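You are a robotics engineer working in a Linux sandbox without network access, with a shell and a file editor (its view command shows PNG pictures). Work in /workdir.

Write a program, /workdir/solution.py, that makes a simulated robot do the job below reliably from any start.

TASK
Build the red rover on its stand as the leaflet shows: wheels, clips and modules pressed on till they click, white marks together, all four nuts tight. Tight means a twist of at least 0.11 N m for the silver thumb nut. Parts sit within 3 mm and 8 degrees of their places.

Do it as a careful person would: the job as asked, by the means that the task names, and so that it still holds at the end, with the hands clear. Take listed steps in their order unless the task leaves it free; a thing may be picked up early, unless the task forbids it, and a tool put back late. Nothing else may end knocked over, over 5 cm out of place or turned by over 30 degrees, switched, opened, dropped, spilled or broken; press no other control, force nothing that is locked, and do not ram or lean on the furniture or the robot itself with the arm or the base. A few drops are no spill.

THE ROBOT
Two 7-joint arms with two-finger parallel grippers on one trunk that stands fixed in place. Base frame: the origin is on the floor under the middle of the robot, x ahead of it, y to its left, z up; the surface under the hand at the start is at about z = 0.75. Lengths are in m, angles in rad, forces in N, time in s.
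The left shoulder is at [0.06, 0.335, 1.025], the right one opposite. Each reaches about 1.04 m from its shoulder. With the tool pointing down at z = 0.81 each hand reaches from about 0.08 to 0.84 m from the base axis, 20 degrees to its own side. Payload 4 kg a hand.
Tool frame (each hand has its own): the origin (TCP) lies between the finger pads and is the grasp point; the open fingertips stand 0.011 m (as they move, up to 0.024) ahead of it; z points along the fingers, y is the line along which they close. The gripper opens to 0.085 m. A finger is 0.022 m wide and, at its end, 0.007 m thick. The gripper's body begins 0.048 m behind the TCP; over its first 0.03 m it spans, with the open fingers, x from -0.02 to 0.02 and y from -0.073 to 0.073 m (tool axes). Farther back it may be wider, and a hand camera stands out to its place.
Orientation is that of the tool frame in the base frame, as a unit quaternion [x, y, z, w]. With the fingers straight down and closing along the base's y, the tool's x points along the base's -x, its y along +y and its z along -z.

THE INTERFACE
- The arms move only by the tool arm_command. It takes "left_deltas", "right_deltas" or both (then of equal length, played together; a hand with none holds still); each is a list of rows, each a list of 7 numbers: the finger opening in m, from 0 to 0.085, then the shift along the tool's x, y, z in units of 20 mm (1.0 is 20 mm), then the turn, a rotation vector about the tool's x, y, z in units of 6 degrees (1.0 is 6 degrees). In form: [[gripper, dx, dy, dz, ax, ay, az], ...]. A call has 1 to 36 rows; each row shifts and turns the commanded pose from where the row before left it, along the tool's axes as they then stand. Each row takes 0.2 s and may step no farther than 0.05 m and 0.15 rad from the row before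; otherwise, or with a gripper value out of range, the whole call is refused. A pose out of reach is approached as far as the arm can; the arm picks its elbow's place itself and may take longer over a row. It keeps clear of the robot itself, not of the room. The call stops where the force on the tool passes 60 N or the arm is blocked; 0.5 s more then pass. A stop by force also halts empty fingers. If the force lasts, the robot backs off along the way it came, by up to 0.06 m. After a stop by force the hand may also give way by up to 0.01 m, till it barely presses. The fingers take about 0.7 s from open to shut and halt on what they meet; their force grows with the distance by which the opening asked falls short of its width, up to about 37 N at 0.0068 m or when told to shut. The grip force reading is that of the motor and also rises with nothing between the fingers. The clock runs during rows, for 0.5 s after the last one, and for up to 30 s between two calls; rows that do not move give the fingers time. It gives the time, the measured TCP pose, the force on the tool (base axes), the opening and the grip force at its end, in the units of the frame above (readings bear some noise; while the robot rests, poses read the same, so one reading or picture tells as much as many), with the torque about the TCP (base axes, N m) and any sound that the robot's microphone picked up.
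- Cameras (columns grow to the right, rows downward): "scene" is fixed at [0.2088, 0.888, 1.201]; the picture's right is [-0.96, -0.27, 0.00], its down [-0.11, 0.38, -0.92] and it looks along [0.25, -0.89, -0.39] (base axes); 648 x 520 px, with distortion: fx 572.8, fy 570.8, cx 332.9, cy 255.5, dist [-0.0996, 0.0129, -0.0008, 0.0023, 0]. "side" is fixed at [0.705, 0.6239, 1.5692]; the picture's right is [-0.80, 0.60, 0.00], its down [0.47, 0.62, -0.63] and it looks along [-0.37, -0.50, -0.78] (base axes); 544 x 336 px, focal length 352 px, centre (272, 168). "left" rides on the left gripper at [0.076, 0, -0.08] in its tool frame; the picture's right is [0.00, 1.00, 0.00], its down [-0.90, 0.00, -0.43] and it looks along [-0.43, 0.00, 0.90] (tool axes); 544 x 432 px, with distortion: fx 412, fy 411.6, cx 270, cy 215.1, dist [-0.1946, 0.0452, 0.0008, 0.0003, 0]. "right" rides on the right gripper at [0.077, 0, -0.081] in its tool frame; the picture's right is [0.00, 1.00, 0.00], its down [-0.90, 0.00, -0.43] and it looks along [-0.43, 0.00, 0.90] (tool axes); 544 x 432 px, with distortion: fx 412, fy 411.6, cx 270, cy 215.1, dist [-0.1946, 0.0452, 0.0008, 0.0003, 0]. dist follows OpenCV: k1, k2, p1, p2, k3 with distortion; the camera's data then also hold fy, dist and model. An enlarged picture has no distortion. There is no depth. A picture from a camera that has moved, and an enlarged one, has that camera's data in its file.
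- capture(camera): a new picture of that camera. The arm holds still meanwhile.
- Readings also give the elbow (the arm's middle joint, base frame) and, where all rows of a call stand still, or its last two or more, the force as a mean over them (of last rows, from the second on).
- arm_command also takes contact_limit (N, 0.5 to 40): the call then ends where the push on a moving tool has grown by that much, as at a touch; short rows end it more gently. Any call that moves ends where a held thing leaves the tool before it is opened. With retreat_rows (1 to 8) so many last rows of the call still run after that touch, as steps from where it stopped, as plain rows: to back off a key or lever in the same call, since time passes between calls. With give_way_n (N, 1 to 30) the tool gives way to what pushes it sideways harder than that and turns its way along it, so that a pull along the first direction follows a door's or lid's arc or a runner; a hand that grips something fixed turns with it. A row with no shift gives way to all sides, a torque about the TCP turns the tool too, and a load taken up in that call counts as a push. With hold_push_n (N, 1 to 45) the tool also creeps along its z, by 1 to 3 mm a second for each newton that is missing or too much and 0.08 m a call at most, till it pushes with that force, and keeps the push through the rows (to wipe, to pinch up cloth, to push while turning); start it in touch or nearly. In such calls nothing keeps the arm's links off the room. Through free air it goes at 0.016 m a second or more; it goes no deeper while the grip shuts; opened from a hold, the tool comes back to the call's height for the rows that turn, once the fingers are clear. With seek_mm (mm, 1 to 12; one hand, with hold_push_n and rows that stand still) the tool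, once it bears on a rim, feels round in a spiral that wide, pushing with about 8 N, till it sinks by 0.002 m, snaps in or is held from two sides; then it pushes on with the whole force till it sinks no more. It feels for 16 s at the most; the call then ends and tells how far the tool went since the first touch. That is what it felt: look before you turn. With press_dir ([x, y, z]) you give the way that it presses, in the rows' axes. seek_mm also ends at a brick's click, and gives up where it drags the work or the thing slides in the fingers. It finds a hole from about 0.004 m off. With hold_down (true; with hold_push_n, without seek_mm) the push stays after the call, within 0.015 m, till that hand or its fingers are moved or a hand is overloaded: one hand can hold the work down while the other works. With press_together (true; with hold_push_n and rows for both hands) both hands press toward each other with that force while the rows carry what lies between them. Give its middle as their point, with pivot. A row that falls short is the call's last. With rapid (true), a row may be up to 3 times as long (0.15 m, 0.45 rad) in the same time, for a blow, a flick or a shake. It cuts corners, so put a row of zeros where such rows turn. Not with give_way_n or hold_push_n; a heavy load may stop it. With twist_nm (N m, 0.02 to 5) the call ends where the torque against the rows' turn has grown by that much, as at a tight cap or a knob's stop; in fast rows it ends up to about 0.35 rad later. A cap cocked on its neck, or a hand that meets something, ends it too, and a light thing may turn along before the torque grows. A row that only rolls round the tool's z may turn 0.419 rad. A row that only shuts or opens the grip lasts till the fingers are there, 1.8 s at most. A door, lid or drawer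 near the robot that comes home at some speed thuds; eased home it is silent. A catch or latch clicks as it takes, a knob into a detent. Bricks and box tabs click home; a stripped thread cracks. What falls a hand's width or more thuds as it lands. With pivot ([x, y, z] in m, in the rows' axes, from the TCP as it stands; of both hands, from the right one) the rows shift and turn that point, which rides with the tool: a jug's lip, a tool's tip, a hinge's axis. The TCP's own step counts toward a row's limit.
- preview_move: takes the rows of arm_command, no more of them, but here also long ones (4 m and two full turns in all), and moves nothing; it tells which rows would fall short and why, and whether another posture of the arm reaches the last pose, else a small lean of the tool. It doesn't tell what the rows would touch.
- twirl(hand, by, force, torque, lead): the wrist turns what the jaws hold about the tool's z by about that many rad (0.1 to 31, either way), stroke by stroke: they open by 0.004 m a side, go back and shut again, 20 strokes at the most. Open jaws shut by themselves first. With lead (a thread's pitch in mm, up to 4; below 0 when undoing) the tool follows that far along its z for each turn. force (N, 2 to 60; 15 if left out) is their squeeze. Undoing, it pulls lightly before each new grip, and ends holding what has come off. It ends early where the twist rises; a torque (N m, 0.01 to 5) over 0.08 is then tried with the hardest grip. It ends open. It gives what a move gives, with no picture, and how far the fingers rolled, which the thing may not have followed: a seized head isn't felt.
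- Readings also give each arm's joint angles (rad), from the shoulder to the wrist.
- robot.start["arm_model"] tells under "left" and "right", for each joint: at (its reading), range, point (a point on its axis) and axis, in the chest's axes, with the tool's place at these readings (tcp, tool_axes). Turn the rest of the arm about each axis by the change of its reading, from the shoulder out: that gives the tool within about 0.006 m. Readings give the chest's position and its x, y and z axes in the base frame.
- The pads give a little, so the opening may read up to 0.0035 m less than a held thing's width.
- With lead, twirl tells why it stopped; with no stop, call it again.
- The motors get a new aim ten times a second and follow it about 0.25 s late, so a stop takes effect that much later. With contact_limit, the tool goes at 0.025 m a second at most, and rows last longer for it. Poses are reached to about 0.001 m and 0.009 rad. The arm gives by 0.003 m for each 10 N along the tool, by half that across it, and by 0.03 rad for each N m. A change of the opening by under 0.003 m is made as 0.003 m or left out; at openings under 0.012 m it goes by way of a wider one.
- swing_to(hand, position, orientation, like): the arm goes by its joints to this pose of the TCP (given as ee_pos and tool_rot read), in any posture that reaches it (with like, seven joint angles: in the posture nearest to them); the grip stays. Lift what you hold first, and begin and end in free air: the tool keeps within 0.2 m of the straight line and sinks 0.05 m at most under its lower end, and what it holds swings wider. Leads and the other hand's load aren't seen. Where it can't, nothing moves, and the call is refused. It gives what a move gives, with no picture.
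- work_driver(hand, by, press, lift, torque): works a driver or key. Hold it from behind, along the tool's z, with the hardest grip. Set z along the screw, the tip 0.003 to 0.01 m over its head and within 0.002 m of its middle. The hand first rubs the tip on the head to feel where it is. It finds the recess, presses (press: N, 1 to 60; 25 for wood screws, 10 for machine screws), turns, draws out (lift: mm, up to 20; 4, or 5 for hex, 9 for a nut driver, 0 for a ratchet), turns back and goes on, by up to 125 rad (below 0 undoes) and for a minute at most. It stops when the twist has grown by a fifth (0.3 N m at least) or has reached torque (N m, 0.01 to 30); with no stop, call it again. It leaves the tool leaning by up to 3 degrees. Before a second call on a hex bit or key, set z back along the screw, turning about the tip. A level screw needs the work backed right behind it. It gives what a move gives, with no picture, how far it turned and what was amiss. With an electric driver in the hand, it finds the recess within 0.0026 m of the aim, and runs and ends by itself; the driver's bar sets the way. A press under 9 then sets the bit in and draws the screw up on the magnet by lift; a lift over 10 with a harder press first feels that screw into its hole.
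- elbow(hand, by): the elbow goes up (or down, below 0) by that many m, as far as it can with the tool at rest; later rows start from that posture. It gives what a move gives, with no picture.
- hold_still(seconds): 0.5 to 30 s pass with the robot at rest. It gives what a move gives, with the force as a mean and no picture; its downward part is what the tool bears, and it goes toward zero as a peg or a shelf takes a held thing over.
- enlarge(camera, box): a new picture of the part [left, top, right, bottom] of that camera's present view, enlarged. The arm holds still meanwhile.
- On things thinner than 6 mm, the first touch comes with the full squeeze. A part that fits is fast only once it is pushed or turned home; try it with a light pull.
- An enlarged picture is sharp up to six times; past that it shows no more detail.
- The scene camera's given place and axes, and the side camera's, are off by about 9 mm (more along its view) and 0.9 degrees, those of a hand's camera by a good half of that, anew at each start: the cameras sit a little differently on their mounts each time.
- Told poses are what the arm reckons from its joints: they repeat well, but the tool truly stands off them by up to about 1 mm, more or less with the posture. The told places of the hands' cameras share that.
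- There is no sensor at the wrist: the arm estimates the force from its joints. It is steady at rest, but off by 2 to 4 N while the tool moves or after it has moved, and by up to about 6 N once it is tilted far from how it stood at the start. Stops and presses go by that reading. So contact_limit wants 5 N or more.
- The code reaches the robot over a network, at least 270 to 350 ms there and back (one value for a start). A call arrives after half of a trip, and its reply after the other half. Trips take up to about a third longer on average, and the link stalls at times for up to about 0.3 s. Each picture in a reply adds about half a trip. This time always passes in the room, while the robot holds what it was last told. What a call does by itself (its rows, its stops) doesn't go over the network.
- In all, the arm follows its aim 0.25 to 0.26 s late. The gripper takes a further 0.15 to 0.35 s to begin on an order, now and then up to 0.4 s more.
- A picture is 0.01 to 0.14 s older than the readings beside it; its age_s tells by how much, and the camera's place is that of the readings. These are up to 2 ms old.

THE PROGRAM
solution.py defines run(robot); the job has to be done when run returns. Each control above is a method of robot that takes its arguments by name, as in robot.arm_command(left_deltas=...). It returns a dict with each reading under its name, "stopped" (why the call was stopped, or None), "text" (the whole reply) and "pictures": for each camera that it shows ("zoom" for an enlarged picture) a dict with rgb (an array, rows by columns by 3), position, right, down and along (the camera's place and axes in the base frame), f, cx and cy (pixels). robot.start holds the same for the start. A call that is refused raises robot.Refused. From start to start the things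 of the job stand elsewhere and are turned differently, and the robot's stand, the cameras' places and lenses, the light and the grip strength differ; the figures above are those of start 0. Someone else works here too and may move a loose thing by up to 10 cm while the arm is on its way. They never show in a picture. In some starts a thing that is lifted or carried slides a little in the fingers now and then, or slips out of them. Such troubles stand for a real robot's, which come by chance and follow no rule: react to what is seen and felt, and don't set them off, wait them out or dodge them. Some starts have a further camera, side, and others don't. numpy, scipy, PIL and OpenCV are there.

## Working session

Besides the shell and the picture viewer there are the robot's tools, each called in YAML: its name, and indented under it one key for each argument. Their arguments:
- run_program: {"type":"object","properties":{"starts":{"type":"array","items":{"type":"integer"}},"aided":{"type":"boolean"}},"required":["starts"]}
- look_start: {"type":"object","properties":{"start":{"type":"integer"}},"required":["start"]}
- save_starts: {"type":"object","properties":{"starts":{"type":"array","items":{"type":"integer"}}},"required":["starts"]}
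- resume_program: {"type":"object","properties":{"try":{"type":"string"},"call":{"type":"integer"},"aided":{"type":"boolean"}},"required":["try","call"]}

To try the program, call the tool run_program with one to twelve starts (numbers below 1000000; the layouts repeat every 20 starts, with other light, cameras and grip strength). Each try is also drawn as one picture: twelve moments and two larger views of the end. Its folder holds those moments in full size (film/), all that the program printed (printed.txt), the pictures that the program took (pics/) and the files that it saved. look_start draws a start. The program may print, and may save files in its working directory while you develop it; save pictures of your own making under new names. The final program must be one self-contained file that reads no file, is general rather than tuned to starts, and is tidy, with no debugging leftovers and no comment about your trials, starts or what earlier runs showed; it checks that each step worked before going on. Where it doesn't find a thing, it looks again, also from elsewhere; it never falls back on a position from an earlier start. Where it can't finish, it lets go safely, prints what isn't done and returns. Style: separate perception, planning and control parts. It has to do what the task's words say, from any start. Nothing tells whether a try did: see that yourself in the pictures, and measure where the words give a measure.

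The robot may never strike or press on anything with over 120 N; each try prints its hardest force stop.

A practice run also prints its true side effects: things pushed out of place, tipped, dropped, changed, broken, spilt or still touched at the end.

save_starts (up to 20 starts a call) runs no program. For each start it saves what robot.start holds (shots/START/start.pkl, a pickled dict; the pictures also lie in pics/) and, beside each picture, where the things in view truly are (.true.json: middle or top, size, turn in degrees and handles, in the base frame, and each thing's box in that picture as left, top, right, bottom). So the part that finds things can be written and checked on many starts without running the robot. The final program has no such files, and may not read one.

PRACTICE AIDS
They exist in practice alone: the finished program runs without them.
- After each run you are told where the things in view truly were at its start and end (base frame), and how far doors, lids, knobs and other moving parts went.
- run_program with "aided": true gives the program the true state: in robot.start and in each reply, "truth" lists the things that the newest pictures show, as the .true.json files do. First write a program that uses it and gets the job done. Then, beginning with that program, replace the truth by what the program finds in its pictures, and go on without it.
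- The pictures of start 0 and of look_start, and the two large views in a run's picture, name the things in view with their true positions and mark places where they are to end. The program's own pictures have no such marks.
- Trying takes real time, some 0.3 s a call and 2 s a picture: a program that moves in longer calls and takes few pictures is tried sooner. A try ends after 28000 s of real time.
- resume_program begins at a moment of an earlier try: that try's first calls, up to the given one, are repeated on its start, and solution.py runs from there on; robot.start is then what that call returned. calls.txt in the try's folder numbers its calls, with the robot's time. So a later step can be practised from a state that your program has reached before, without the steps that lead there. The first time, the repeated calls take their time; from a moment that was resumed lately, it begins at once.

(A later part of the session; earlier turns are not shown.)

```bash
cd /workdir; ls; wc -l src/*.py; ls dev; ls runs | tail -30
```

```text
dev
fits.pkl
log.txt
pics
runs
shots
solution.py
src
start0
view
   232 src/a_base.py
   310 src/b_models.py
   355 src/c_vision.py
   490 src/d_search.py
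   192 src/e_kinematics.py
   331 src/f_grips.py
   153 src/g_arm.py
   148 src/h_scout.py
   396 src/i_builder.py
  2607 total
build.py
cal5.pkl
ch.pkl
ch2.pkl
data.pkl
dv.py
dvbg.py
e1.py
e2.py
ed.py
fits.pkl
found0.pkl
found1.pkl
found10.pkl
found2.pkl
found3.pkl
found4.pkl
found5.pkl
found6.pkl
found7.pkl
found8.pkl
found9.pkl
fv.py
held.pkl
held_res0.pkl
held_res1.pkl
kin0.py
lg.sh
lib0.py
log.txt
logm.py
m1.py
m2.py
m3.py
m4.py
m5.py
m6.py
m7.py
meas.py
mk.py
mods.pkl
mont.py
ortho.npy
p1.py
p2.py
p3.py
recal.py
seen0.pkl
seen10.pkl
seen11.pkl
seen12.pkl
seen13.pkl
seen14.pkl
seen15.pkl
seen16.pkl
seen17.pkl
seen18.pkl
seen19.pkl
seen21.pkl
seen22.pkl
seen23.pkl
seen4.pkl
seen5.pkl
seen6.pkl
seen7.pkl
seen8.pkl
seen9.pkl
shapes.py
smoke.py
sol_bg.py
spy.py
src_ctx10
src_ctx8
sum.py
sv.py
t1.py
t10.py
t11.py
t12.py
t13.out
t13.py
t13bg.py
t14.py
t15.py
t16.py
t17.py
t18.py
t19.py
t2.py
t20.py
t21.py
t22.py
t23.py
t24.py
t25.py
t26.py
t27.py
t28.py
t29.py
t3.py
t30.py
t31.py
t32.py
t33.py
t34.py
t35.py
t36.py
t37.py
t38.py
t39.py
t4.py
t40.py
t41.py
t42.py
t43.py
t44.py
t45.py
t46.py
t47.py
t48.py
t5.py
t6.py
t7.py
t8.py
t9.py
x1.py
x2.py
024_start37
024_start39
024_start41
024_start42
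024_start43
024_start44
025_start100
025_start104
025_start105
025_start106
025_start107
025_start108
025_start109
025_start110
025_start112
025_start113
025_start118
025_start119
026_start100
026_start104
026_start105
026_start106
026_start107
026_start108
026_start109
026_start110
026_start112
026_start113
026_start118
026_start119
```

```bash
cd /workdir; cat src/f_grips.py
```

```text
from e_kinematics import *


# ======================================================================================
# Planning: grips, and which part goes where next
# ======================================================================================

HOVER = 0.075
STEEPEST_TILT = 62 * DEG
APPROACH_GAPS = {6 * MM: 0.0, 3 * MM: 0.5}
RELEASE_GAPS = {4 * MM: 0.0, 2.5 * MM: 0.2}
TWIRL_GAPS = {4.5 * MM: 0.0}
RUN_UP, OVERTRAVEL = 4 * MM, 10 * MM
GOOD_ENOUGH, DETOUR = 2.0, 2.5


def room_cost(rooms):
    return np.where(rooms < 1, np.inf, np.interp(rooms, [1, 2, 4, 7, 12], [1.5, 0.7, 0.25, 0.08, 0]))


class Grips:
    """Ways to hold a part: tool poses in its frame, the widths held and how poor each hold is.

    Grips of one family differ only in where the pads sit.
    """

    def __init__(self, poses, widths, costs, families):
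        self.poses, self.widths, self.costs, self.families = map(np.array, (poses, widths, costs, families))

    @classmethod
    @functools.cache
    def of(cls, kind):
        rows = []
        for family, ((axis, *spans), angle) in enumerate(itertools.product(kind.faces, np.arange(0, 360, 15) * DEG)):
            closing, (u, v) = np.eye(3)[axis], np.delete(np.eye(3), axis, 0)
            ahead = math.cos(angle) * u + math.sin(angle) * v
            width = np.ptp(spans[axis]) * MM
            for tip, cost in cls.pad_places(spans, closing, ahead, kind):
                for sign in (-1, 1):
                    R = np.c_[cross(sign * closing, ahead), sign * closing, ahead]
                    rows.append((pose(tip - fingertip(width) * ahead, R), width, cost, 2 * family + (sign > 0)))
        return cls(*zip(*rows))

    @staticmethod
    def pad_places(spans, closing, ahead, kind):
        """Where the middle of the fingertips may stand on a pair of faces, and how poor a hold that is."""
        lines = [np.linspace(*span, 1 if across else 15) * MM for span, across in zip(spans, closing)]
        middle, aside = np.mean(spans, 1) * MM, cross(closing, ahead)
        patch = np.stack(np.meshgrid(*lines), -1).reshape(-1, 3) - middle
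        along, across = patch @ ahead, patch @ aside
        tips = np.arange(along.min() + 4 * MM, min(along.max() + 4 * MM, along.min() + 30 * MM), 2.5 * MM)
        reach = int(np.abs(across).max() / (5 * MM))
        places = np.array(list(itertools.product(tips, 4 * MM * np.arange(-reach, reach + 1))))
        inset = np.minimum(places[:, :1] - along, PAD_HALF_WIDTH - np.abs(across - places[:, 1:]))
        covered = (inset > 0).sum(1) + 1e-9
        centres = (inset > 0) @ patch / covered[:, None]
        costs = (1.5 * ramp(inset.max(1), 7 * MM, 3 * MM) ** 2 + (1 - covered / covered.max()) ** 2
                 + 0.5 * (np.linalg.norm(centres * (1 - closing), axis=1) / 0.02) ** 2 + (places[:, 1] / 0.025) ** 2)
        return [(middle + tip * ahead + offset * aside, cost)
                for (tip, offset), cost, bite in zip(places, costs, inset.max(1)) if bite > 3.5 * MM and cost < 2.2]


class Holds:
    """How well each arm can hold a part at one pose by each grip; worked out on demand."""

    def __init__(self, kind, T, relief, chains, gaps, seat=None, berths=(None, None)):
        self.kind, self.relief, self.chains, self.gaps = kind, relief, chains, gaps
        self.seat, self.berths, self.grips = seat, berths, Grips.of(kind)
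        self.T, self.poses = T, kind.squared(T) @ kind.twins
        self.tools = self.poses[:, None] @ self.grips.poses
        self.possible = (self.tools[..., 2, 2] < -math.cos(STEEPEST_TILT)) & (np.abs(self.tools[..., 2, 1]) < 0.6)
        self.screwed = seat is not None and seat.fixing == SCREWED
        if seat is not None and seat.sideways:
            self.possible &= self.grips.poses[:, 2, 2] < -0.6
        if self.screwed:
            self.possible &= (self.grips.poses[:, 2, 2] < -0.99) & (np.hypot(*self.grips.poses[:, :2, 3].T) < 2 * MM)
        self.pending = self.possible.copy()
        self.costs = np.full((len(chains), *self.possible.shape), np.inf)
        self.openings = np.zeros(self.possible.shape)

    def fit_costs(self, tools, width):
        """The cost of the tight places round the hand at these poses, and the best opening for each."""
        itself = Relief([(self.kind.solid, self.T)])
        rooms = self.relief.hand_room(width, tools)
        if self.seat is not None and self.seat.fixing == PRESSED:
            way = (self.T @ inv(self.seat.T))[:3, :3] @ self.seat.way
            rooms = np.minimum(rooms, self.relief.hand_room(width, pose(-way * (self.seat.depth + RUN_UP)) @ tools)
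                               if self.seat.sideways else self.relief.body_room(pose(way * OVERTRAVEL) @ tools))
        costs, openings = np.full(len(tools), np.inf), np.zeros(len(tools))
        for gap, penalty in self.gaps.items():
            opening = min(FULLY_OPEN, width + 2 * gap)
            left = np.flatnonzero(room_cost(rooms) + penalty < costs)
            trial = room_cost(np.minimum(rooms[left], self.relief.hand_room(opening, tools[left]))) + penalty
            left, trial = left[trial < costs[left]], trial[trial < costs[left]]
            free = itself.hand_room(opening, tools[left]) >= 1
            costs[left[free]], openings[left[free]] = trial[free], opening
        return costs, openings

    def best(self, wanted):
        """For each arm and each wanted grip, the least cost over the part's like turns."""
        for width in np.unique(self.grips.widths[(self.pending & wanted).any(0)]):
            chosen = self.pending & wanted & (self.grips.widths == width)
            fits = np.full(chosen.shape, np.inf)
            fits[chosen], self.openings[chosen] = self.fit_costs(self.tools[chosen], width)
            self.pending &= ~chosen
            if self.screwed:
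                fits[:] = fits.max(0)
            chosen &= np.isfinite(fits)
            tools = self.tools[chosen]
            lean = 0.6 * (np.arccos(np.minimum(1, -tools[:, 2, 2])) / (45 * DEG)) ** 2 + 4 * tools[:, 2, 1] ** 2
            for costs, chain, berth in zip(self.costs, self.chains, self.berths):
                crowding = (self.seat is not None and self.seat.steadied) & (tools[:, 1, 2] * chain.side > 0.25)
                if berth is not None:
                    crowding |= berth.hand_room(width, tools) < WIDE_BERTH
                costs[chosen] = fits[chosen] + lean + np.where(crowding, np.inf, self.strains(chain, chosen))
        return np.where(wanted, self.costs.min(1), np.inf)

    def strains(self, chain, chosen):
        """The arm's strain at and over the chosen holds; one of each family stands for the rest."""
        twins, grips = np.nonzero(chosen)
        _, first, member = np.unique(np.c_[twins, self.grips.families[grips]], axis=0,
                                     return_index=True, return_inverse=True)
        tools = self.tools[twins[first], grips[first]]
        strain = chain.solve(tools)[1]
        tools[:, 2, 3] += HOVER
        within = np.isfinite(strain)
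        strain[within] = np.maximum(strain[within], chain.solve(tools[within])[1])
        return strain[member.ravel()]

    def shortlist(self):
        """The few best usable grips of each family."""
        totals = self.best(self.possible.any(0)).min(0) + self.grips.costs
        listed = np.zeros(len(totals), bool)
        for family in np.unique(self.grips.families[np.isfinite(totals)]):
            members = np.flatnonzero((self.grips.families == family) & np.isfinite(totals))
            listed[members[np.argsort(totals[members])[:4]]] = True
        return listed

    @property
    def choice(self):
        """In how many ways the part can be held."""
        return len(np.unique(self.grips.families[self.shortlist]))


@dataclass(eq=False)
class Move:
    """One arm takes a part by one grip from `start` to `goal`, which is a seat or a free spot."""
    cost: float = math.inf
    part: Part = None
    hand: int = 0
    grip: np.ndarray = None
    width: float = 0.0
    openings: tuple = ()
    start: np.ndarray = None
    goal: np.ndarray = None
    seat: Seat = None


def cheapest(moves):
    return min(moves, key=lambda move: move.cost, default=Move())


class Planner:
    def __init__(self, bench, chains):
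        self.bench, self.chains = bench, chains

    def relief(self, things):
        return Relief([(TRAY_FLOOR, self.bench.tray), *things], self.bench.tray[2, 3] + BENCH_LEVEL * MM)

    def taking(self, part, T, relief):
        return Holds(part.kind, T, relief, self.chains, APPROACH_GAPS)

    def leaving(self, part, T, relief):
        return Holds(part.kind, T, relief, self.chains, RELEASE_GAPS)

    def seating(self, seat, relief):
        gaps = TWIRL_GAPS if seat.fixing == SCREWED else RELEASE_GAPS
        berths = self.helper_berths(seat) if seat.steadied and not seat.sideways else (None, None)
        return Holds(seat.kind, self.bench.place_of(seat), relief, self.chains, gaps, seat, berths)

    @functools.lru_cache(4)
    def helper_berths(self, seat):
        """For each arm, the space that it must leave to the other hand, which steadies the rover meanwhile."""
        over_seat = pose(self.bench.place_of(seat)[:3, 3], DOWN)
        holds = [[*self.holding_poses(chain, [(WRIST, over_seat)]), over_seat][0] for chain in self.chains[::-1]]
        return [Relief([placed for way in (X, Y, -X, -Y) for placed in hand_solids(0, shifted(T, Z + 6 * MM * way))])
                for T in holds]

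    @staticmethod
    def transfer(part, source, target, wanted=True):
        """The best move from one set of holds to another."""
        wanted = wanted & source.possible.any(0) & target.possible.any(0)
        totals = source.best(wanted) + source.grips.costs
        totals = totals + target.best(wanted & np.isfinite(totals).any(0)) + part.grudges(source.grips)
        hand, grip = np.unravel_index(totals.argmin(), totals.shape)
        a, b = (holds.costs[hand, :, grip].argmin() for holds in (source, target))
        return Move(totals[hand, grip], part, hand, source.grips.poses[grip], source.grips.widths[grip],
                    (source.openings[a, grip], target.openings[b, grip]), source.poses[a], target.poses[b], target.seat)

    def free_spots(self, kind, relief):
        """Level places with room round them, the best first."""
        points = self.bench.lattice(0.01)
        local = apply(inv(self.bench.tray), points)
        cells = np.clip(np.round(points[..., :2] / MM).astype(int) - relief.corner, 0, relief.size - 1)
        free = ((relief.layers[-2][cells[..., 0], cells[..., 1]] < points[..., 2] + (relief.MARGINS[-2] + 1) * MM)
                & (local[..., 0] < BENCH_FRONT * MM - 0.03) & (np.abs(local[..., 1]) > 0.12))
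        room = 0.01 * cv2.distanceTransform(np.pad(free, 1).astype(np.uint8), cv2.DIST_L2, 5)[1:-1, 1:-1]
        merit = np.minimum(room, 0.08) + 0.1 - 0.12 * np.linalg.norm(local[..., :2] * (1.5, 1), axis=-1)
        return [points[at] for at in peaks(merit * (room > kind.solid.radius + 0.005), 4, 0, 7)]

    def resting_poses(self, kind, spot):
        """Poses in which the part could be left at a spot, each with the cost of its unsteadiness."""
        for rest in kind.rests:
            rolls = not kind.fold and abs(rest[2, 2]) < 0.99
            for T in kind.turns_of(rest, 30 * DEG):
                yield shifted(T, spot), 1.5 if rolls else 0.3 * (rest @ np.r_[kind.solid.middle, 1])[2] / 0.015

    def set_aside(self, part, source, relief, spot, onward):
        """The best move to a spot, counting what `onward` says that the rest of the way from there costs."""
        moves = []
        for T, unsteady in self.resting_poses(part.kind, spot):
            move = self.transfer(part, source, self.leaving(part, T, relief), source.shortlist)
            if move.cost < math.inf:
                move.cost += DETOUR + unsteady + onward(T)
                moves.append(move)
        return cheapest(moves)

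    def staged(self, part, source, target, relief):
        """The first of two moves that bring the part to its seat."""
        best = Move()
        for spot in self.free_spots(part.kind, relief) if source.shortlist.any() and target.shortlist.any() else ():
            best = cheapest([best, self.set_aside(part, source, relief, spot, lambda T: self.transfer(
                part, self.taking(part, T, relief), target, target.shortlist).cost)])
            if best.cost < DETOUR + 2.5 * GOOD_ENOUGH:
                break
        return best

    def righting(self, part, source, relief):
        """A move that brings an overturned part nearer to its usual way of lying."""
        def overturned(T):
            return part.kind.tipped(T, part.kind.rests[0])

        def onward(T):
            return overturned(T) if overturned(T) < overturned(part.T) - 30 * DEG else math.inf

        return cheapest(self.set_aside(part, source, relief, spot, onward) for spot in self.free_spots(part.kind, relief)[:3])

    def freeing(self, part, source, relief):
        """A move out of a tight place, to where the part can be gripped in more ways."""
        def onward(T):
            choice = self.taking(part, T, relief).choice
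            return 40 / choice if choice > 1.2 * source.choice else math.inf

        return cheapest(self.set_aside(part, source, relief, spot, onward) for spot in self.free_spots(part.kind, relief)[:2])

    def in_the_way(self, part, T, tools=(), opening=FULLY_OPEN):
        """The loose parts that hinder this part at T, or the hand at these poses."""
        near = [other for other in self.bench.loose(part) if np.linalg.norm(other.middle - T[:3, 3]) < 0.3]
        reliefs = [Relief([(other.kind.solid, other.T)]) for other in near]
        return [other for other, relief in zip(near, reliefs) if any(relief.hand_room(opening, tools) < 2)
                or relief.room(part.kind.solid.skin(4 * MM), T)[0] < 2]

    def seat_blockers(self, part, seat):
        goal = self.bench.place_of(seat)
        entry = shifted(goal, -self.bench.chassis[:3, :3] @ seat.way * (seat.depth + RUN_UP))
        return self.in_the_way(part, goal) + self.in_the_way(part, entry)

    def toward(self, seats, surroundings):
        """The best move toward filling one of the seats, among the things that `surroundings` gives for a part."""
        best, tried = Move(), []
        for part in self.bench.loose():
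            entered = [seat for seat in seats if seat.kind is part.kind and self.bench.has_entered(seat, part.T)]
            fitting = entered or [seat for seat in seats if seat.kind is part.kind and not self.seat_blockers(part, seat)]
            if fitting:
                relief = self.relief([*surroundings(part), (LEAFLET_BERTH, self.bench.leaflet)])
                source = self.taking(part, part.T, relief)
            for seat in fitting:
                target = self.seating(seat, relief)
                tried += [] if entered else [(part, source, target, relief)]
                best = cheapest([best, self.transfer(part, source, target)])
                if best.cost < GOOD_ENOUGH:
                    return best
        for attempt in tried:
            if best.cost > DETOUR + 2.5 * GOOD_ENOUGH:
                best = cheapest([best, self.staged(*attempt)])
        for last_resort in (self.righting, self.freeing):
            if best.cost == math.inf:
                best = cheapest(last_resort(part, source, relief) for part, source, _, relief in tried if source.choice)
        return best

    def clearing(self, seats):
        """A move that takes away a loose part which hinders the filling of a seat."""
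        blockers = [other for seat in seats for part in self.bench.loose() if part.kind is seat.kind
                    for other in self.seat_blockers(part, seat)]
        wish = self.toward(seats, lambda part: self.bench.fixtures())
        if wish.cost < math.inf:
            for T, opening in zip((wish.start, wish.goal), wish.openings):
                blockers += self.in_the_way(wish.part, T, [T @ wish.grip], opening)
        for other in dict.fromkeys(blockers):
            relief = self.relief([*self.bench.things(but=other), (LEAFLET_BERTH, self.bench.leaflet)])
            source = self.taking(other, other.T, relief)
            for spot in self.free_spots(other.kind, relief):
                if all(np.linalg.norm(spot - point) > 0.12 for point in (other.middle, self.bench.chassis[:3, 3])):
                    move = self.set_aside(other, source, relief, spot, lambda T: other.kind.tipped(T, other.T))
                    if move.cost < math.inf:
                        return move
        return Move()

    def holding_poses(self, chain, other_hand):
        """Where shut fingertips can bear on the rover's rear: the best pose for each way to lean from the other hand."""
        point = apply(self.bench.top()[1], CONTROLLER_SEAT * MM * X)
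        leans = [rot(tilt * DEG * cross(Z, unit([back, chain.side, 0]))) for tilt in (15, 27) for back in (0, 1, 3)]
        tools = np.array([backed_off(pose(point, lean @ upright_tool(yaw * DEG)), fingertip(0))
                          for lean in leans for yaw in range(0, 360, 30)])
        rooms = self.relief(self.bench.things()).hand_room(0, [shifted(T, 0.009 * Z) for T in tools])
        hovers = [shifted(T, HOVER * Z) for T in tools]
        costs = room_cost(rooms) + np.maximum(chain.solve(tools)[1], chain.solve(hovers)[1])
        costs[self.relief([*self.bench.things(), *other_hand]).hand_room(0, hovers) < WIDE_BERTH] = np.inf
        for index in np.flatnonzero(np.isfinite(costs)):
            cloud = apply(tools[index], np.vstack([BODY_CLOUD, finger_cloud(0)])[::9])
            cloud = np.vstack([cloud, cloud + HOVER * Z])
            gap = min(solid.distance(apply(inv(T), cloud)).min() for solid, T in other_hand)
            costs[index] += room_cost(gap / (8 * MM) - 1) + ramp(gap, 50 * MM, 30 * MM)
        tools, costs = tools.reshape(len(leans), -1, 4, 4), costs.reshape(len(leans), -1)
        return [tools[lean, costs[lean].argmin()] for lean in np.argsort(costs.min(1)) if np.isfinite(costs[lean].min())]

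    def next_move(self, seats):
        self.helper_berths.cache_clear()
        move = self.toward(seats, lambda part: self.bench.things(but=part))
        return move if move.cost < math.inf else self.clearing(seats)
```

```bash
cd /workdir; cat src/i_builder.py
```

```text
from h_scout import *


# ======================================================================================
# Control: putting a held part into its seat
# ======================================================================================

class Fitting:
    """Brings the part in an arm's fingers to its seat and makes it fast there."""

    TOUCH, LIGHT_PUSH, PUSHES, HOLD_DOWN = 10, 12, (22, 34, 45), 40
    HOME, ENTERED, NEARLY_ENTERED, OVERRUN, SIDESTEP = 2 * MM, 2.8 * MM, 4.8 * MM, -5 * MM, 1.5 * MM
    ON_THREAD, PITCH_MM, RUN_DOWN, TIGHT, SQUEEZE = 6.5 * MM, 0.8, 30, 0.2, 15

    def __init__(self, scout, arm, move):
        self.scout, self.arm, self.helper, self.load = scout, arm, scout.other(arm), arm.load
        self.seat, self.grip, self.opening = move.seat, move.grip, move.openings[1]
        self.feeling, self.sidestep = False, np.zeros(3)
        self.way = scout.bench.chassis[:3, :3] @ move.seat.way
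        self.begun = scout.bench.has_entered(move.seat, move.start)
        self.goal = scout.bench.nearest_place(move.seat, move.start) if self.begun else move.goal

    @property
    def tool(self):
        """Where the hand stands when the part is home."""
        return shifted(self.goal @ inv(self.load.T), self.sidestep)

    @property
    def entry(self):
        return shifted(self.tool, -self.way * (RUN_UP + self.seat.depth))

    @property
    def missing(self):
        return (self.tool[:3, 3] - self.arm.T[:3, 3]) @ self.way

    @property
    def astray(self):
        return np.linalg.norm(cross(self.tool[:3, 3] - self.arm.T[:3, 3], self.way)) > self.NEARLY_ENTERED

    def carry_out(self):
        """A part that was taken up in its seat may be fast there, so it is not lifted off first."""
        if not self.begun:
            self.arm.travel(shifted(self.entry, 0.03 * Z), self.scout.relief())
        if not (self.begun and self.seat.fixing == SCREWED):
            with self.chassis_held() if self.seat.steadied else contextlib.nullcontext():
                self.insert()
        if self.seat.fixing == SCREWED:
            self.tighten()

    def insert(self):
        """The first try goes by sight alone; the later ones also feel for the opening, or try beside it."""
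        arm, go_in = self.arm, {LAID: self.lay, PRESSED: self.press, SCREWED: self.set_on_thread}[self.seat.fixing]
        arm.clicked = False
        if self.begun and go_in():
            return
        sidesteps = [step * axis for axis in self.seat.beside or [0 * X] for step in (self.SIDESTEP, -self.SIDESTEP)]
        for attempt, sidestep in enumerate([0 * X, 0 * X, *sidesteps]):
            self.feeling, self.sidestep = attempt > 0 and not self.seat.beside, self.scout.bench.chassis[:3, :3] @ sidestep
            if self.begun or attempt:
                self.draw_back()
            else:
                self.line_up()
            self.line_up()
            if go_in():
                return
            if arm.popped:
                break
        self.draw_back()
        raise Setback(f"the {self.seat.kind.name} would not go in")

    def draw_back(self):
        self.arm.move(shifted(self.arm.T, self.way * ((self.entry[:3, 3] - self.arm.T[:3, 3]) @ self.way)))

    @contextlib.contextmanager
    def chassis_held(self):
        """The other hand holds the rover down on its stand meanwhile."""
        helper, hand = self.helper, self.arm.solids() + hand_solids(self.arm.span, self.tool)
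        try:
            goal = self.bring_helper(hand)
            try:
                helper.move(shifted(goal, -3 * MM * Z), contact_limit=self.TOUCH)
                helper.press(helper.aim(-Z - 0.35 * self.seat.sideways * self.way), self.HOLD_DOWN, 8, hold_down=True)
                yield
            finally:
                helper.relax()
                helper.rise(HOVER)
        finally:
            with contextlib.suppress(Setback):
                self.scout.park(helper, hand)

    def bring_helper(self, hand):
        """Bring the other hand's fingertips close over the rover's rear; returns the pose in which they touch it."""
        self.helper.set_fingers(0)
        for goal in self.scout.planner.holding_poses(self.helper.chain, hand):
            with contextlib.suppress(Setback):
                self.helper.travel(shifted(goal, HOVER * Z), self.scout.relief(hand))
                if not self.helper.move(shifted(goal, 0.015 * Z)):
                    return goal
        raise Setback("the rover cannot be held down")

    def line_up(self):
        """Look at the held part and at its seat, and bring the one before the other."""
        arm, load = self.arm, self.load
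        view = arm.capture()
        _, T = sight_held(self.seat.kind, arm.T @ load.T, view, arm.T, load.width)
        load.T = inv(arm.T) @ T
        self.goal = seen_seat(self.seat, self.goal, view, self.scout.bench,
                              [(self.seat.kind.solid, T), *self.helper.solids()])
        shift, angle = gap_between(arm.T, self.entry)
        if shift > 0.7 * MM or angle > 0.008:
            if arm.move(*([shifted(self.entry, 0.015 * Z)] if shift > 0.02 else []), self.entry):
                raise Setback(f"the {arm.side} arm was stopped before the seat")

    def within(self, depth):
        return self.missing < depth or self.arm.clicked

    def slide_in(self, depth):
        """Go on, with a light push where the part catches, till it is within `depth` of home or goes no farther."""
        arm, before = self.arm, math.inf
        while not (self.within(depth) or arm.popped) and self.missing < before - 2 * MM:
            before = self.missing
            arm.move(shifted(arm.T, (self.missing + MM) * self.way), contact_limit=self.TOUCH)
            if not self.within(depth):
                arm.press(self.way, self.LIGHT_PUSH, 3)
                arm.relax()

    def feed(self, depth):
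        """Slide the part in, feeling for the opening where it meets a rim."""
        self.slide_in(depth)
        for _ in range(2 * self.feeling):
            before = self.missing
            if self.within(depth) or self.arm.popped:
                break
            self.arm.press(self.way, self.LIGHT_PUSH, 3, seek_mm=3)
            self.arm.relax()
            if self.missing > before - MM:
                break
            self.slide_in(depth)
        return self.within(depth)

    def lay(self):
        return self.feed(self.HOME) and not self.astray

    def press(self):
        """Press the part on till it clicks; one that has done so before may have stayed fast."""
        arm, part = self.arm, self.load.part
        if self.feed(self.ENTERED) or self.missing < self.NEARLY_ENTERED:
            self.push()
        stayed = part.clicked and self.missing < self.HOME
        if not (arm.clicked or arm.popped or self.seat.sideways) and self.missing < self.ENTERED:
            self.push_with_fingertips()
        part.clicked = arm.clicked or stayed
        if not (part.clicked or arm.load):
            arm.rise(HOVER)
            raise Setback(f"the {part.kind.name} did not click")
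        return part.clicked

    def push(self):
        """Push ever harder till the part clicks, and once more should it spring out again."""
        arm = self.arm
        for _ in range(3):
            for force in self.PUSHES:
                if not (self.within(self.OVERRUN) or arm.popped):
                    arm.press(arm.aim(self.way), force, 6)
            arm.relax()
            if not (arm.clicked and arm.popped):
                return
            arm.clicked = arm.popped = False

    def push_with_fingertips(self):
        """Let go of the part, in case the fingers bear on something beside it, and push on its top."""
        arm, solid, R = self.arm, self.seat.kind.solid, self.arm.T[:3, :3]
        top = apply(self.goal, solid.tops(np.eye(4), [0], [0]).item() * Z)
        touch = pose(top - R @ [8 * MM * np.clip(-10 * R[2, 0], -1, 1), 0, fingertip(0)], R)
        free = self.scout.relief().hand_room(0, touch)[0] >= 0
        arm.unload().T = self.goal
        self.load.T, self.sidestep = inv(touch) @ self.goal, np.zeros(3)
        arm.set_fingers(self.opening)
        arm.rise(0.045)
        if free:
            arm.set_fingers(0)
            if not arm.move(shifted(touch, 8 * MM * Z), contact_limit=self.TOUCH):
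                arm.move(touch, contact_limit=self.TOUCH)
                self.push()

    def set_on_thread(self):
        on = self.feed(self.ON_THREAD)
        self.arm.relax()
        return on

    def tighten(self):
        """Take the nut anew, squarely over its stud, and run it down till it takes the twist that makes it tight."""
        arm, square, rolled, resisted = self.arm, shifted(self.goal @ self.grip, -1.5 * MM * self.way), 0.0, 0
        arm.unload()
        arm.set_fingers(self.load.width + 8 * MM)
        while rolled < 2 * self.RUN_DOWN:
            upright = Rotation.align_vectors([square[:3, 2]], [arm.T[:3, 2]])[0].as_matrix() @ arm.T[:3, :3]
            arm.move(pose(square[:3, 3], upright))
            stopped, angle = arm.twirl(by=31, force=self.SQUEEZE, torque=self.TIGHT, lead=self.PITCH_MM)
            rolled, resisted = rolled + max(angle, 1), resisted + 1 if stopped and "torque asked" in stopped else 0
            if resisted > (rolled < self.RUN_DOWN):
                return
            if arm.width < self.load.width:
                break
        arm.set_fingers(self.load.width + 8 * MM)
        arm.rise(HOVER)
        self.load.part.lose()
        raise Setback("the nut did not come tight")


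# ======================================================================================
# Control: building the rover
# ======================================================================================

class Builder:
    TOUCH = 8
    MOVES_A_PART, SPARE_MOVES = 4, 8
    CLEAR, SEATED = 0.42, 0.25

    def __init__(self, robot):
        self.scout, self.steps = Scout(robot), leaflet_steps()

    @property
    def bench(self):
        return self.scout.bench

    def open_seats(self, step):
        return [seat for seat in step if not (self.bench and self.bench.filling(seat))]

    def build(self):
        if self.scout.planner is None:
            self.scout.survey()
        moves = collections.Counter()
        while step := next(filter(self.open_seats, self.steps), None):
            moves[step[0]] += 1
            if moves[step[0]] > self.MOVES_A_PART * len(step) + self.SPARE_MOVES:
                raise Setback(f"the {self.open_seats(step)[0].kind.name} could not be fitted")
            try:
                self.advance(self.open_seats(step))
            except Setback as setback:
                self.report(setback)

    def report(self, setback):
        print(f"Trying again: {setback}.")

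    def advance(self, seats):
        """Make one move toward filling these seats."""
        wanted = [part for part in self.bench.parts if not part.seat and any(seat.kind is part.kind for seat in seats)]
        for part in wanted:
            if part.T is None:
                self.scout.find_again(part, seats)
        move = self.scout.planner.next_move(seats)
        if move.cost == math.inf:
            for part in wanted:
                part.lose()
            raise Setback(f"no way was found to fit the {seats[0].kind.name}")
        arm = self.scout.arms[move.hand]
        self.scout.make_way(arm)
        if self.pick(arm, move):
            arm.popped = False
            try:
                self.deliver(arm, move)
            except Setback as setback:
                if not isinstance(setback, Slipped):
                    move.part.failed_grips.append(move.grip)
                self.empty_hand(arm, move)
                raise
            finally:
                if arm.popped:
                    self.doubt_nearest(move)

    def doubt_nearest(self, move):
        """Something has come loose near the move's goal: have what had clicked there pressed home again."""
        pressed = [part for part in self.bench.parts if part.seat and part.seat.fixing == PRESSED]
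        pressed.sort(key=lambda part: np.linalg.norm(part.middle - move.goal[:3, 3]))
        for part in pressed[:2 if move.part.seat and move.seat.sideways else 1]:
            part.seat = None

    def pick(self, arm, move):
        """Take the part; False if it has turned out to lie otherwise than was planned for."""
        part, planned = move.part, move.start @ move.grip
        arm.set_fingers(FULLY_OPEN)
        arm.travel(shifted(planned, HOVER * Z), self.scout.relief())
        others = self.bench.things(but=part)
        score, found = sight(part.kind, move.start, arm.capture(), self.bench, others)
        if score < BELIEVED:
            self.bench.letdowns.append((part.kind, part.T))
        if score < (BELIEVED if part.sought else self.CLEAR):
            part.lose()
            raise Setback(f"the {part.kind.name} is not where it was")
        part.T, tool = found, found @ move.grip
        shift, angle = gap_between(planned, tool)
        if shift > 5 * MM or angle > 10 * DEG or self.scout.planner.relief(others).hand_room(move.openings[0], tool)[0] < 0:
            return False
        arm.set_fingers(move.openings[0])
        stopped = arm.move(shifted(tool, 0.05 * Z)) or arm.move(tool, contact_limit=self.TOUCH)
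        if not stopped:
            arm.set_fingers(0)
        if stopped or not -3.5 * MM < arm.width - move.width < 2 * MM:
            part.failed_grips.append(move.grip)
            self.bench.letdowns.append((part.kind, found))
            arm.set_fingers(move.openings[0])
            arm.rise(HOVER)
            part.lose()
            raise Setback(f"the {part.kind.name} could not be gripped")
        held = inv(move.grip)
        arm.load = Load(part, nudged(held, twist_between(held, inv(arm.T) @ found) * [1, 0, 1, 0, 1, 0]), move.width)
        move.start = found
        part.take()
        return True

    def deliver(self, arm, move):
        """Bring the held part to its seat, or to the spot where it is to be gripped anew."""
        if move.seat is None:
            self.put_down(arm, move.goal, move.openings[1])
        else:
            Fitting(self.scout, arm, move).carry_out()
            self.release(arm, move.openings[1])
            self.inspect(arm, move.part, move.seat)

    def put_down(self, arm, goal, opening):
        load = arm.load
        arm.travel(shifted(goal @ inv(load.T), 0.045 * Z), self.scout.relief())
        _, T = sight_held(load.part.kind, arm.T @ load.T, arm.capture(), arm.T, load.width)
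        load.T = inv(arm.T) @ T
        tool = goal @ inv(load.T)
        arm.move(shifted(tool, 0.035 * Z), shifted(tool, -0.5 * MM * Z), contact_limit=self.TOUCH)
        blocked = arm.T[2, 3] - tool[2, 3] > 6 * MM
        self.release(arm, opening)
        if blocked:
            load.part.lose()

    def release(self, arm, opening):
        if arm.load:
            arm.unload()
            arm.set_fingers(opening)
        arm.rise(HOVER)

    def empty_hand(self, arm, move):
        """After a setback, put the part back where it was taken from, unless it has fallen already."""
        try:
            if arm.load:
                arm.rest(1)
                self.put_down(arm, move.start, move.openings[0])
        except Slipped:
            arm.unload().lose()
            arm.rise(0.04)
        except Setback:
            self.let_go(arm)
            move.part.lose()

    def inspect(self, arm, part, seat):
        """Make sure by pictures that the part sits in its seat; one that has clicked or come tight is fast there."""
        arm.set_fingers(FULLY_OPEN)
        seen = self.shown_seated(part, seat, [arm.capture()]) or self.shown_seated(
            part, seat, self.scout.look_round(part.middle, 0.25, 30, (0, -180)))
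        if not seen and seat.fixing == LAID:
            part.lose()
            raise Setback(f"the {part.kind.name} is not in its seat")
        if not seen:
            print(f"The {part.kind.name} is fast, but the pictures do not show it well.")
        part.T, part.seat = self.bench.place_of(seat), seat

    def shown_seated(self, part, seat, views):
        if not views:
            return False
        self.bench.shift_tray(tray_motion(views, self.bench))
        return seen_in_seat(seat, views, self.bench, self.bench.things(but=part))[0] > self.SEATED

    def finish(self):
        """Leave both hands empty and clear of the work, and say what is left to do."""
        for arm in sorted(self.scout.arms, key=lambda arm: arm.load is None):
            try:
                if arm.load:
                    self.let_go(arm)
                self.scout.park(arm)
            except Setback as setback:
                print(f"The {arm.side} hand is not parked: {setback}.")
        missing = [seat.kind.name for step in self.steps for seat in self.open_seats(step)]
        print("Not fitted: " + ", ".join(missing) + "." if missing else "The rover is built.")

    def let_go(self, arm):
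        """Lower the held part onto whatever is under it and open the fingers."""
        opening = min(FULLY_OPEN, arm.load.width + 8 * MM)
        with contextlib.suppress(Slipped):
            arm.move(shifted(arm.T, (self.bench.ground(arm.T[:3, 3]) - arm.T[2, 3]) * Z), contact_limit=self.TOUCH)
        self.release(arm, opening)


def run(robot):
    builder = Builder(robot)
    try:
        builder.build()
    except Setback as setback:
        print(f"Giving up: {setback}.")
    builder.finish()
```

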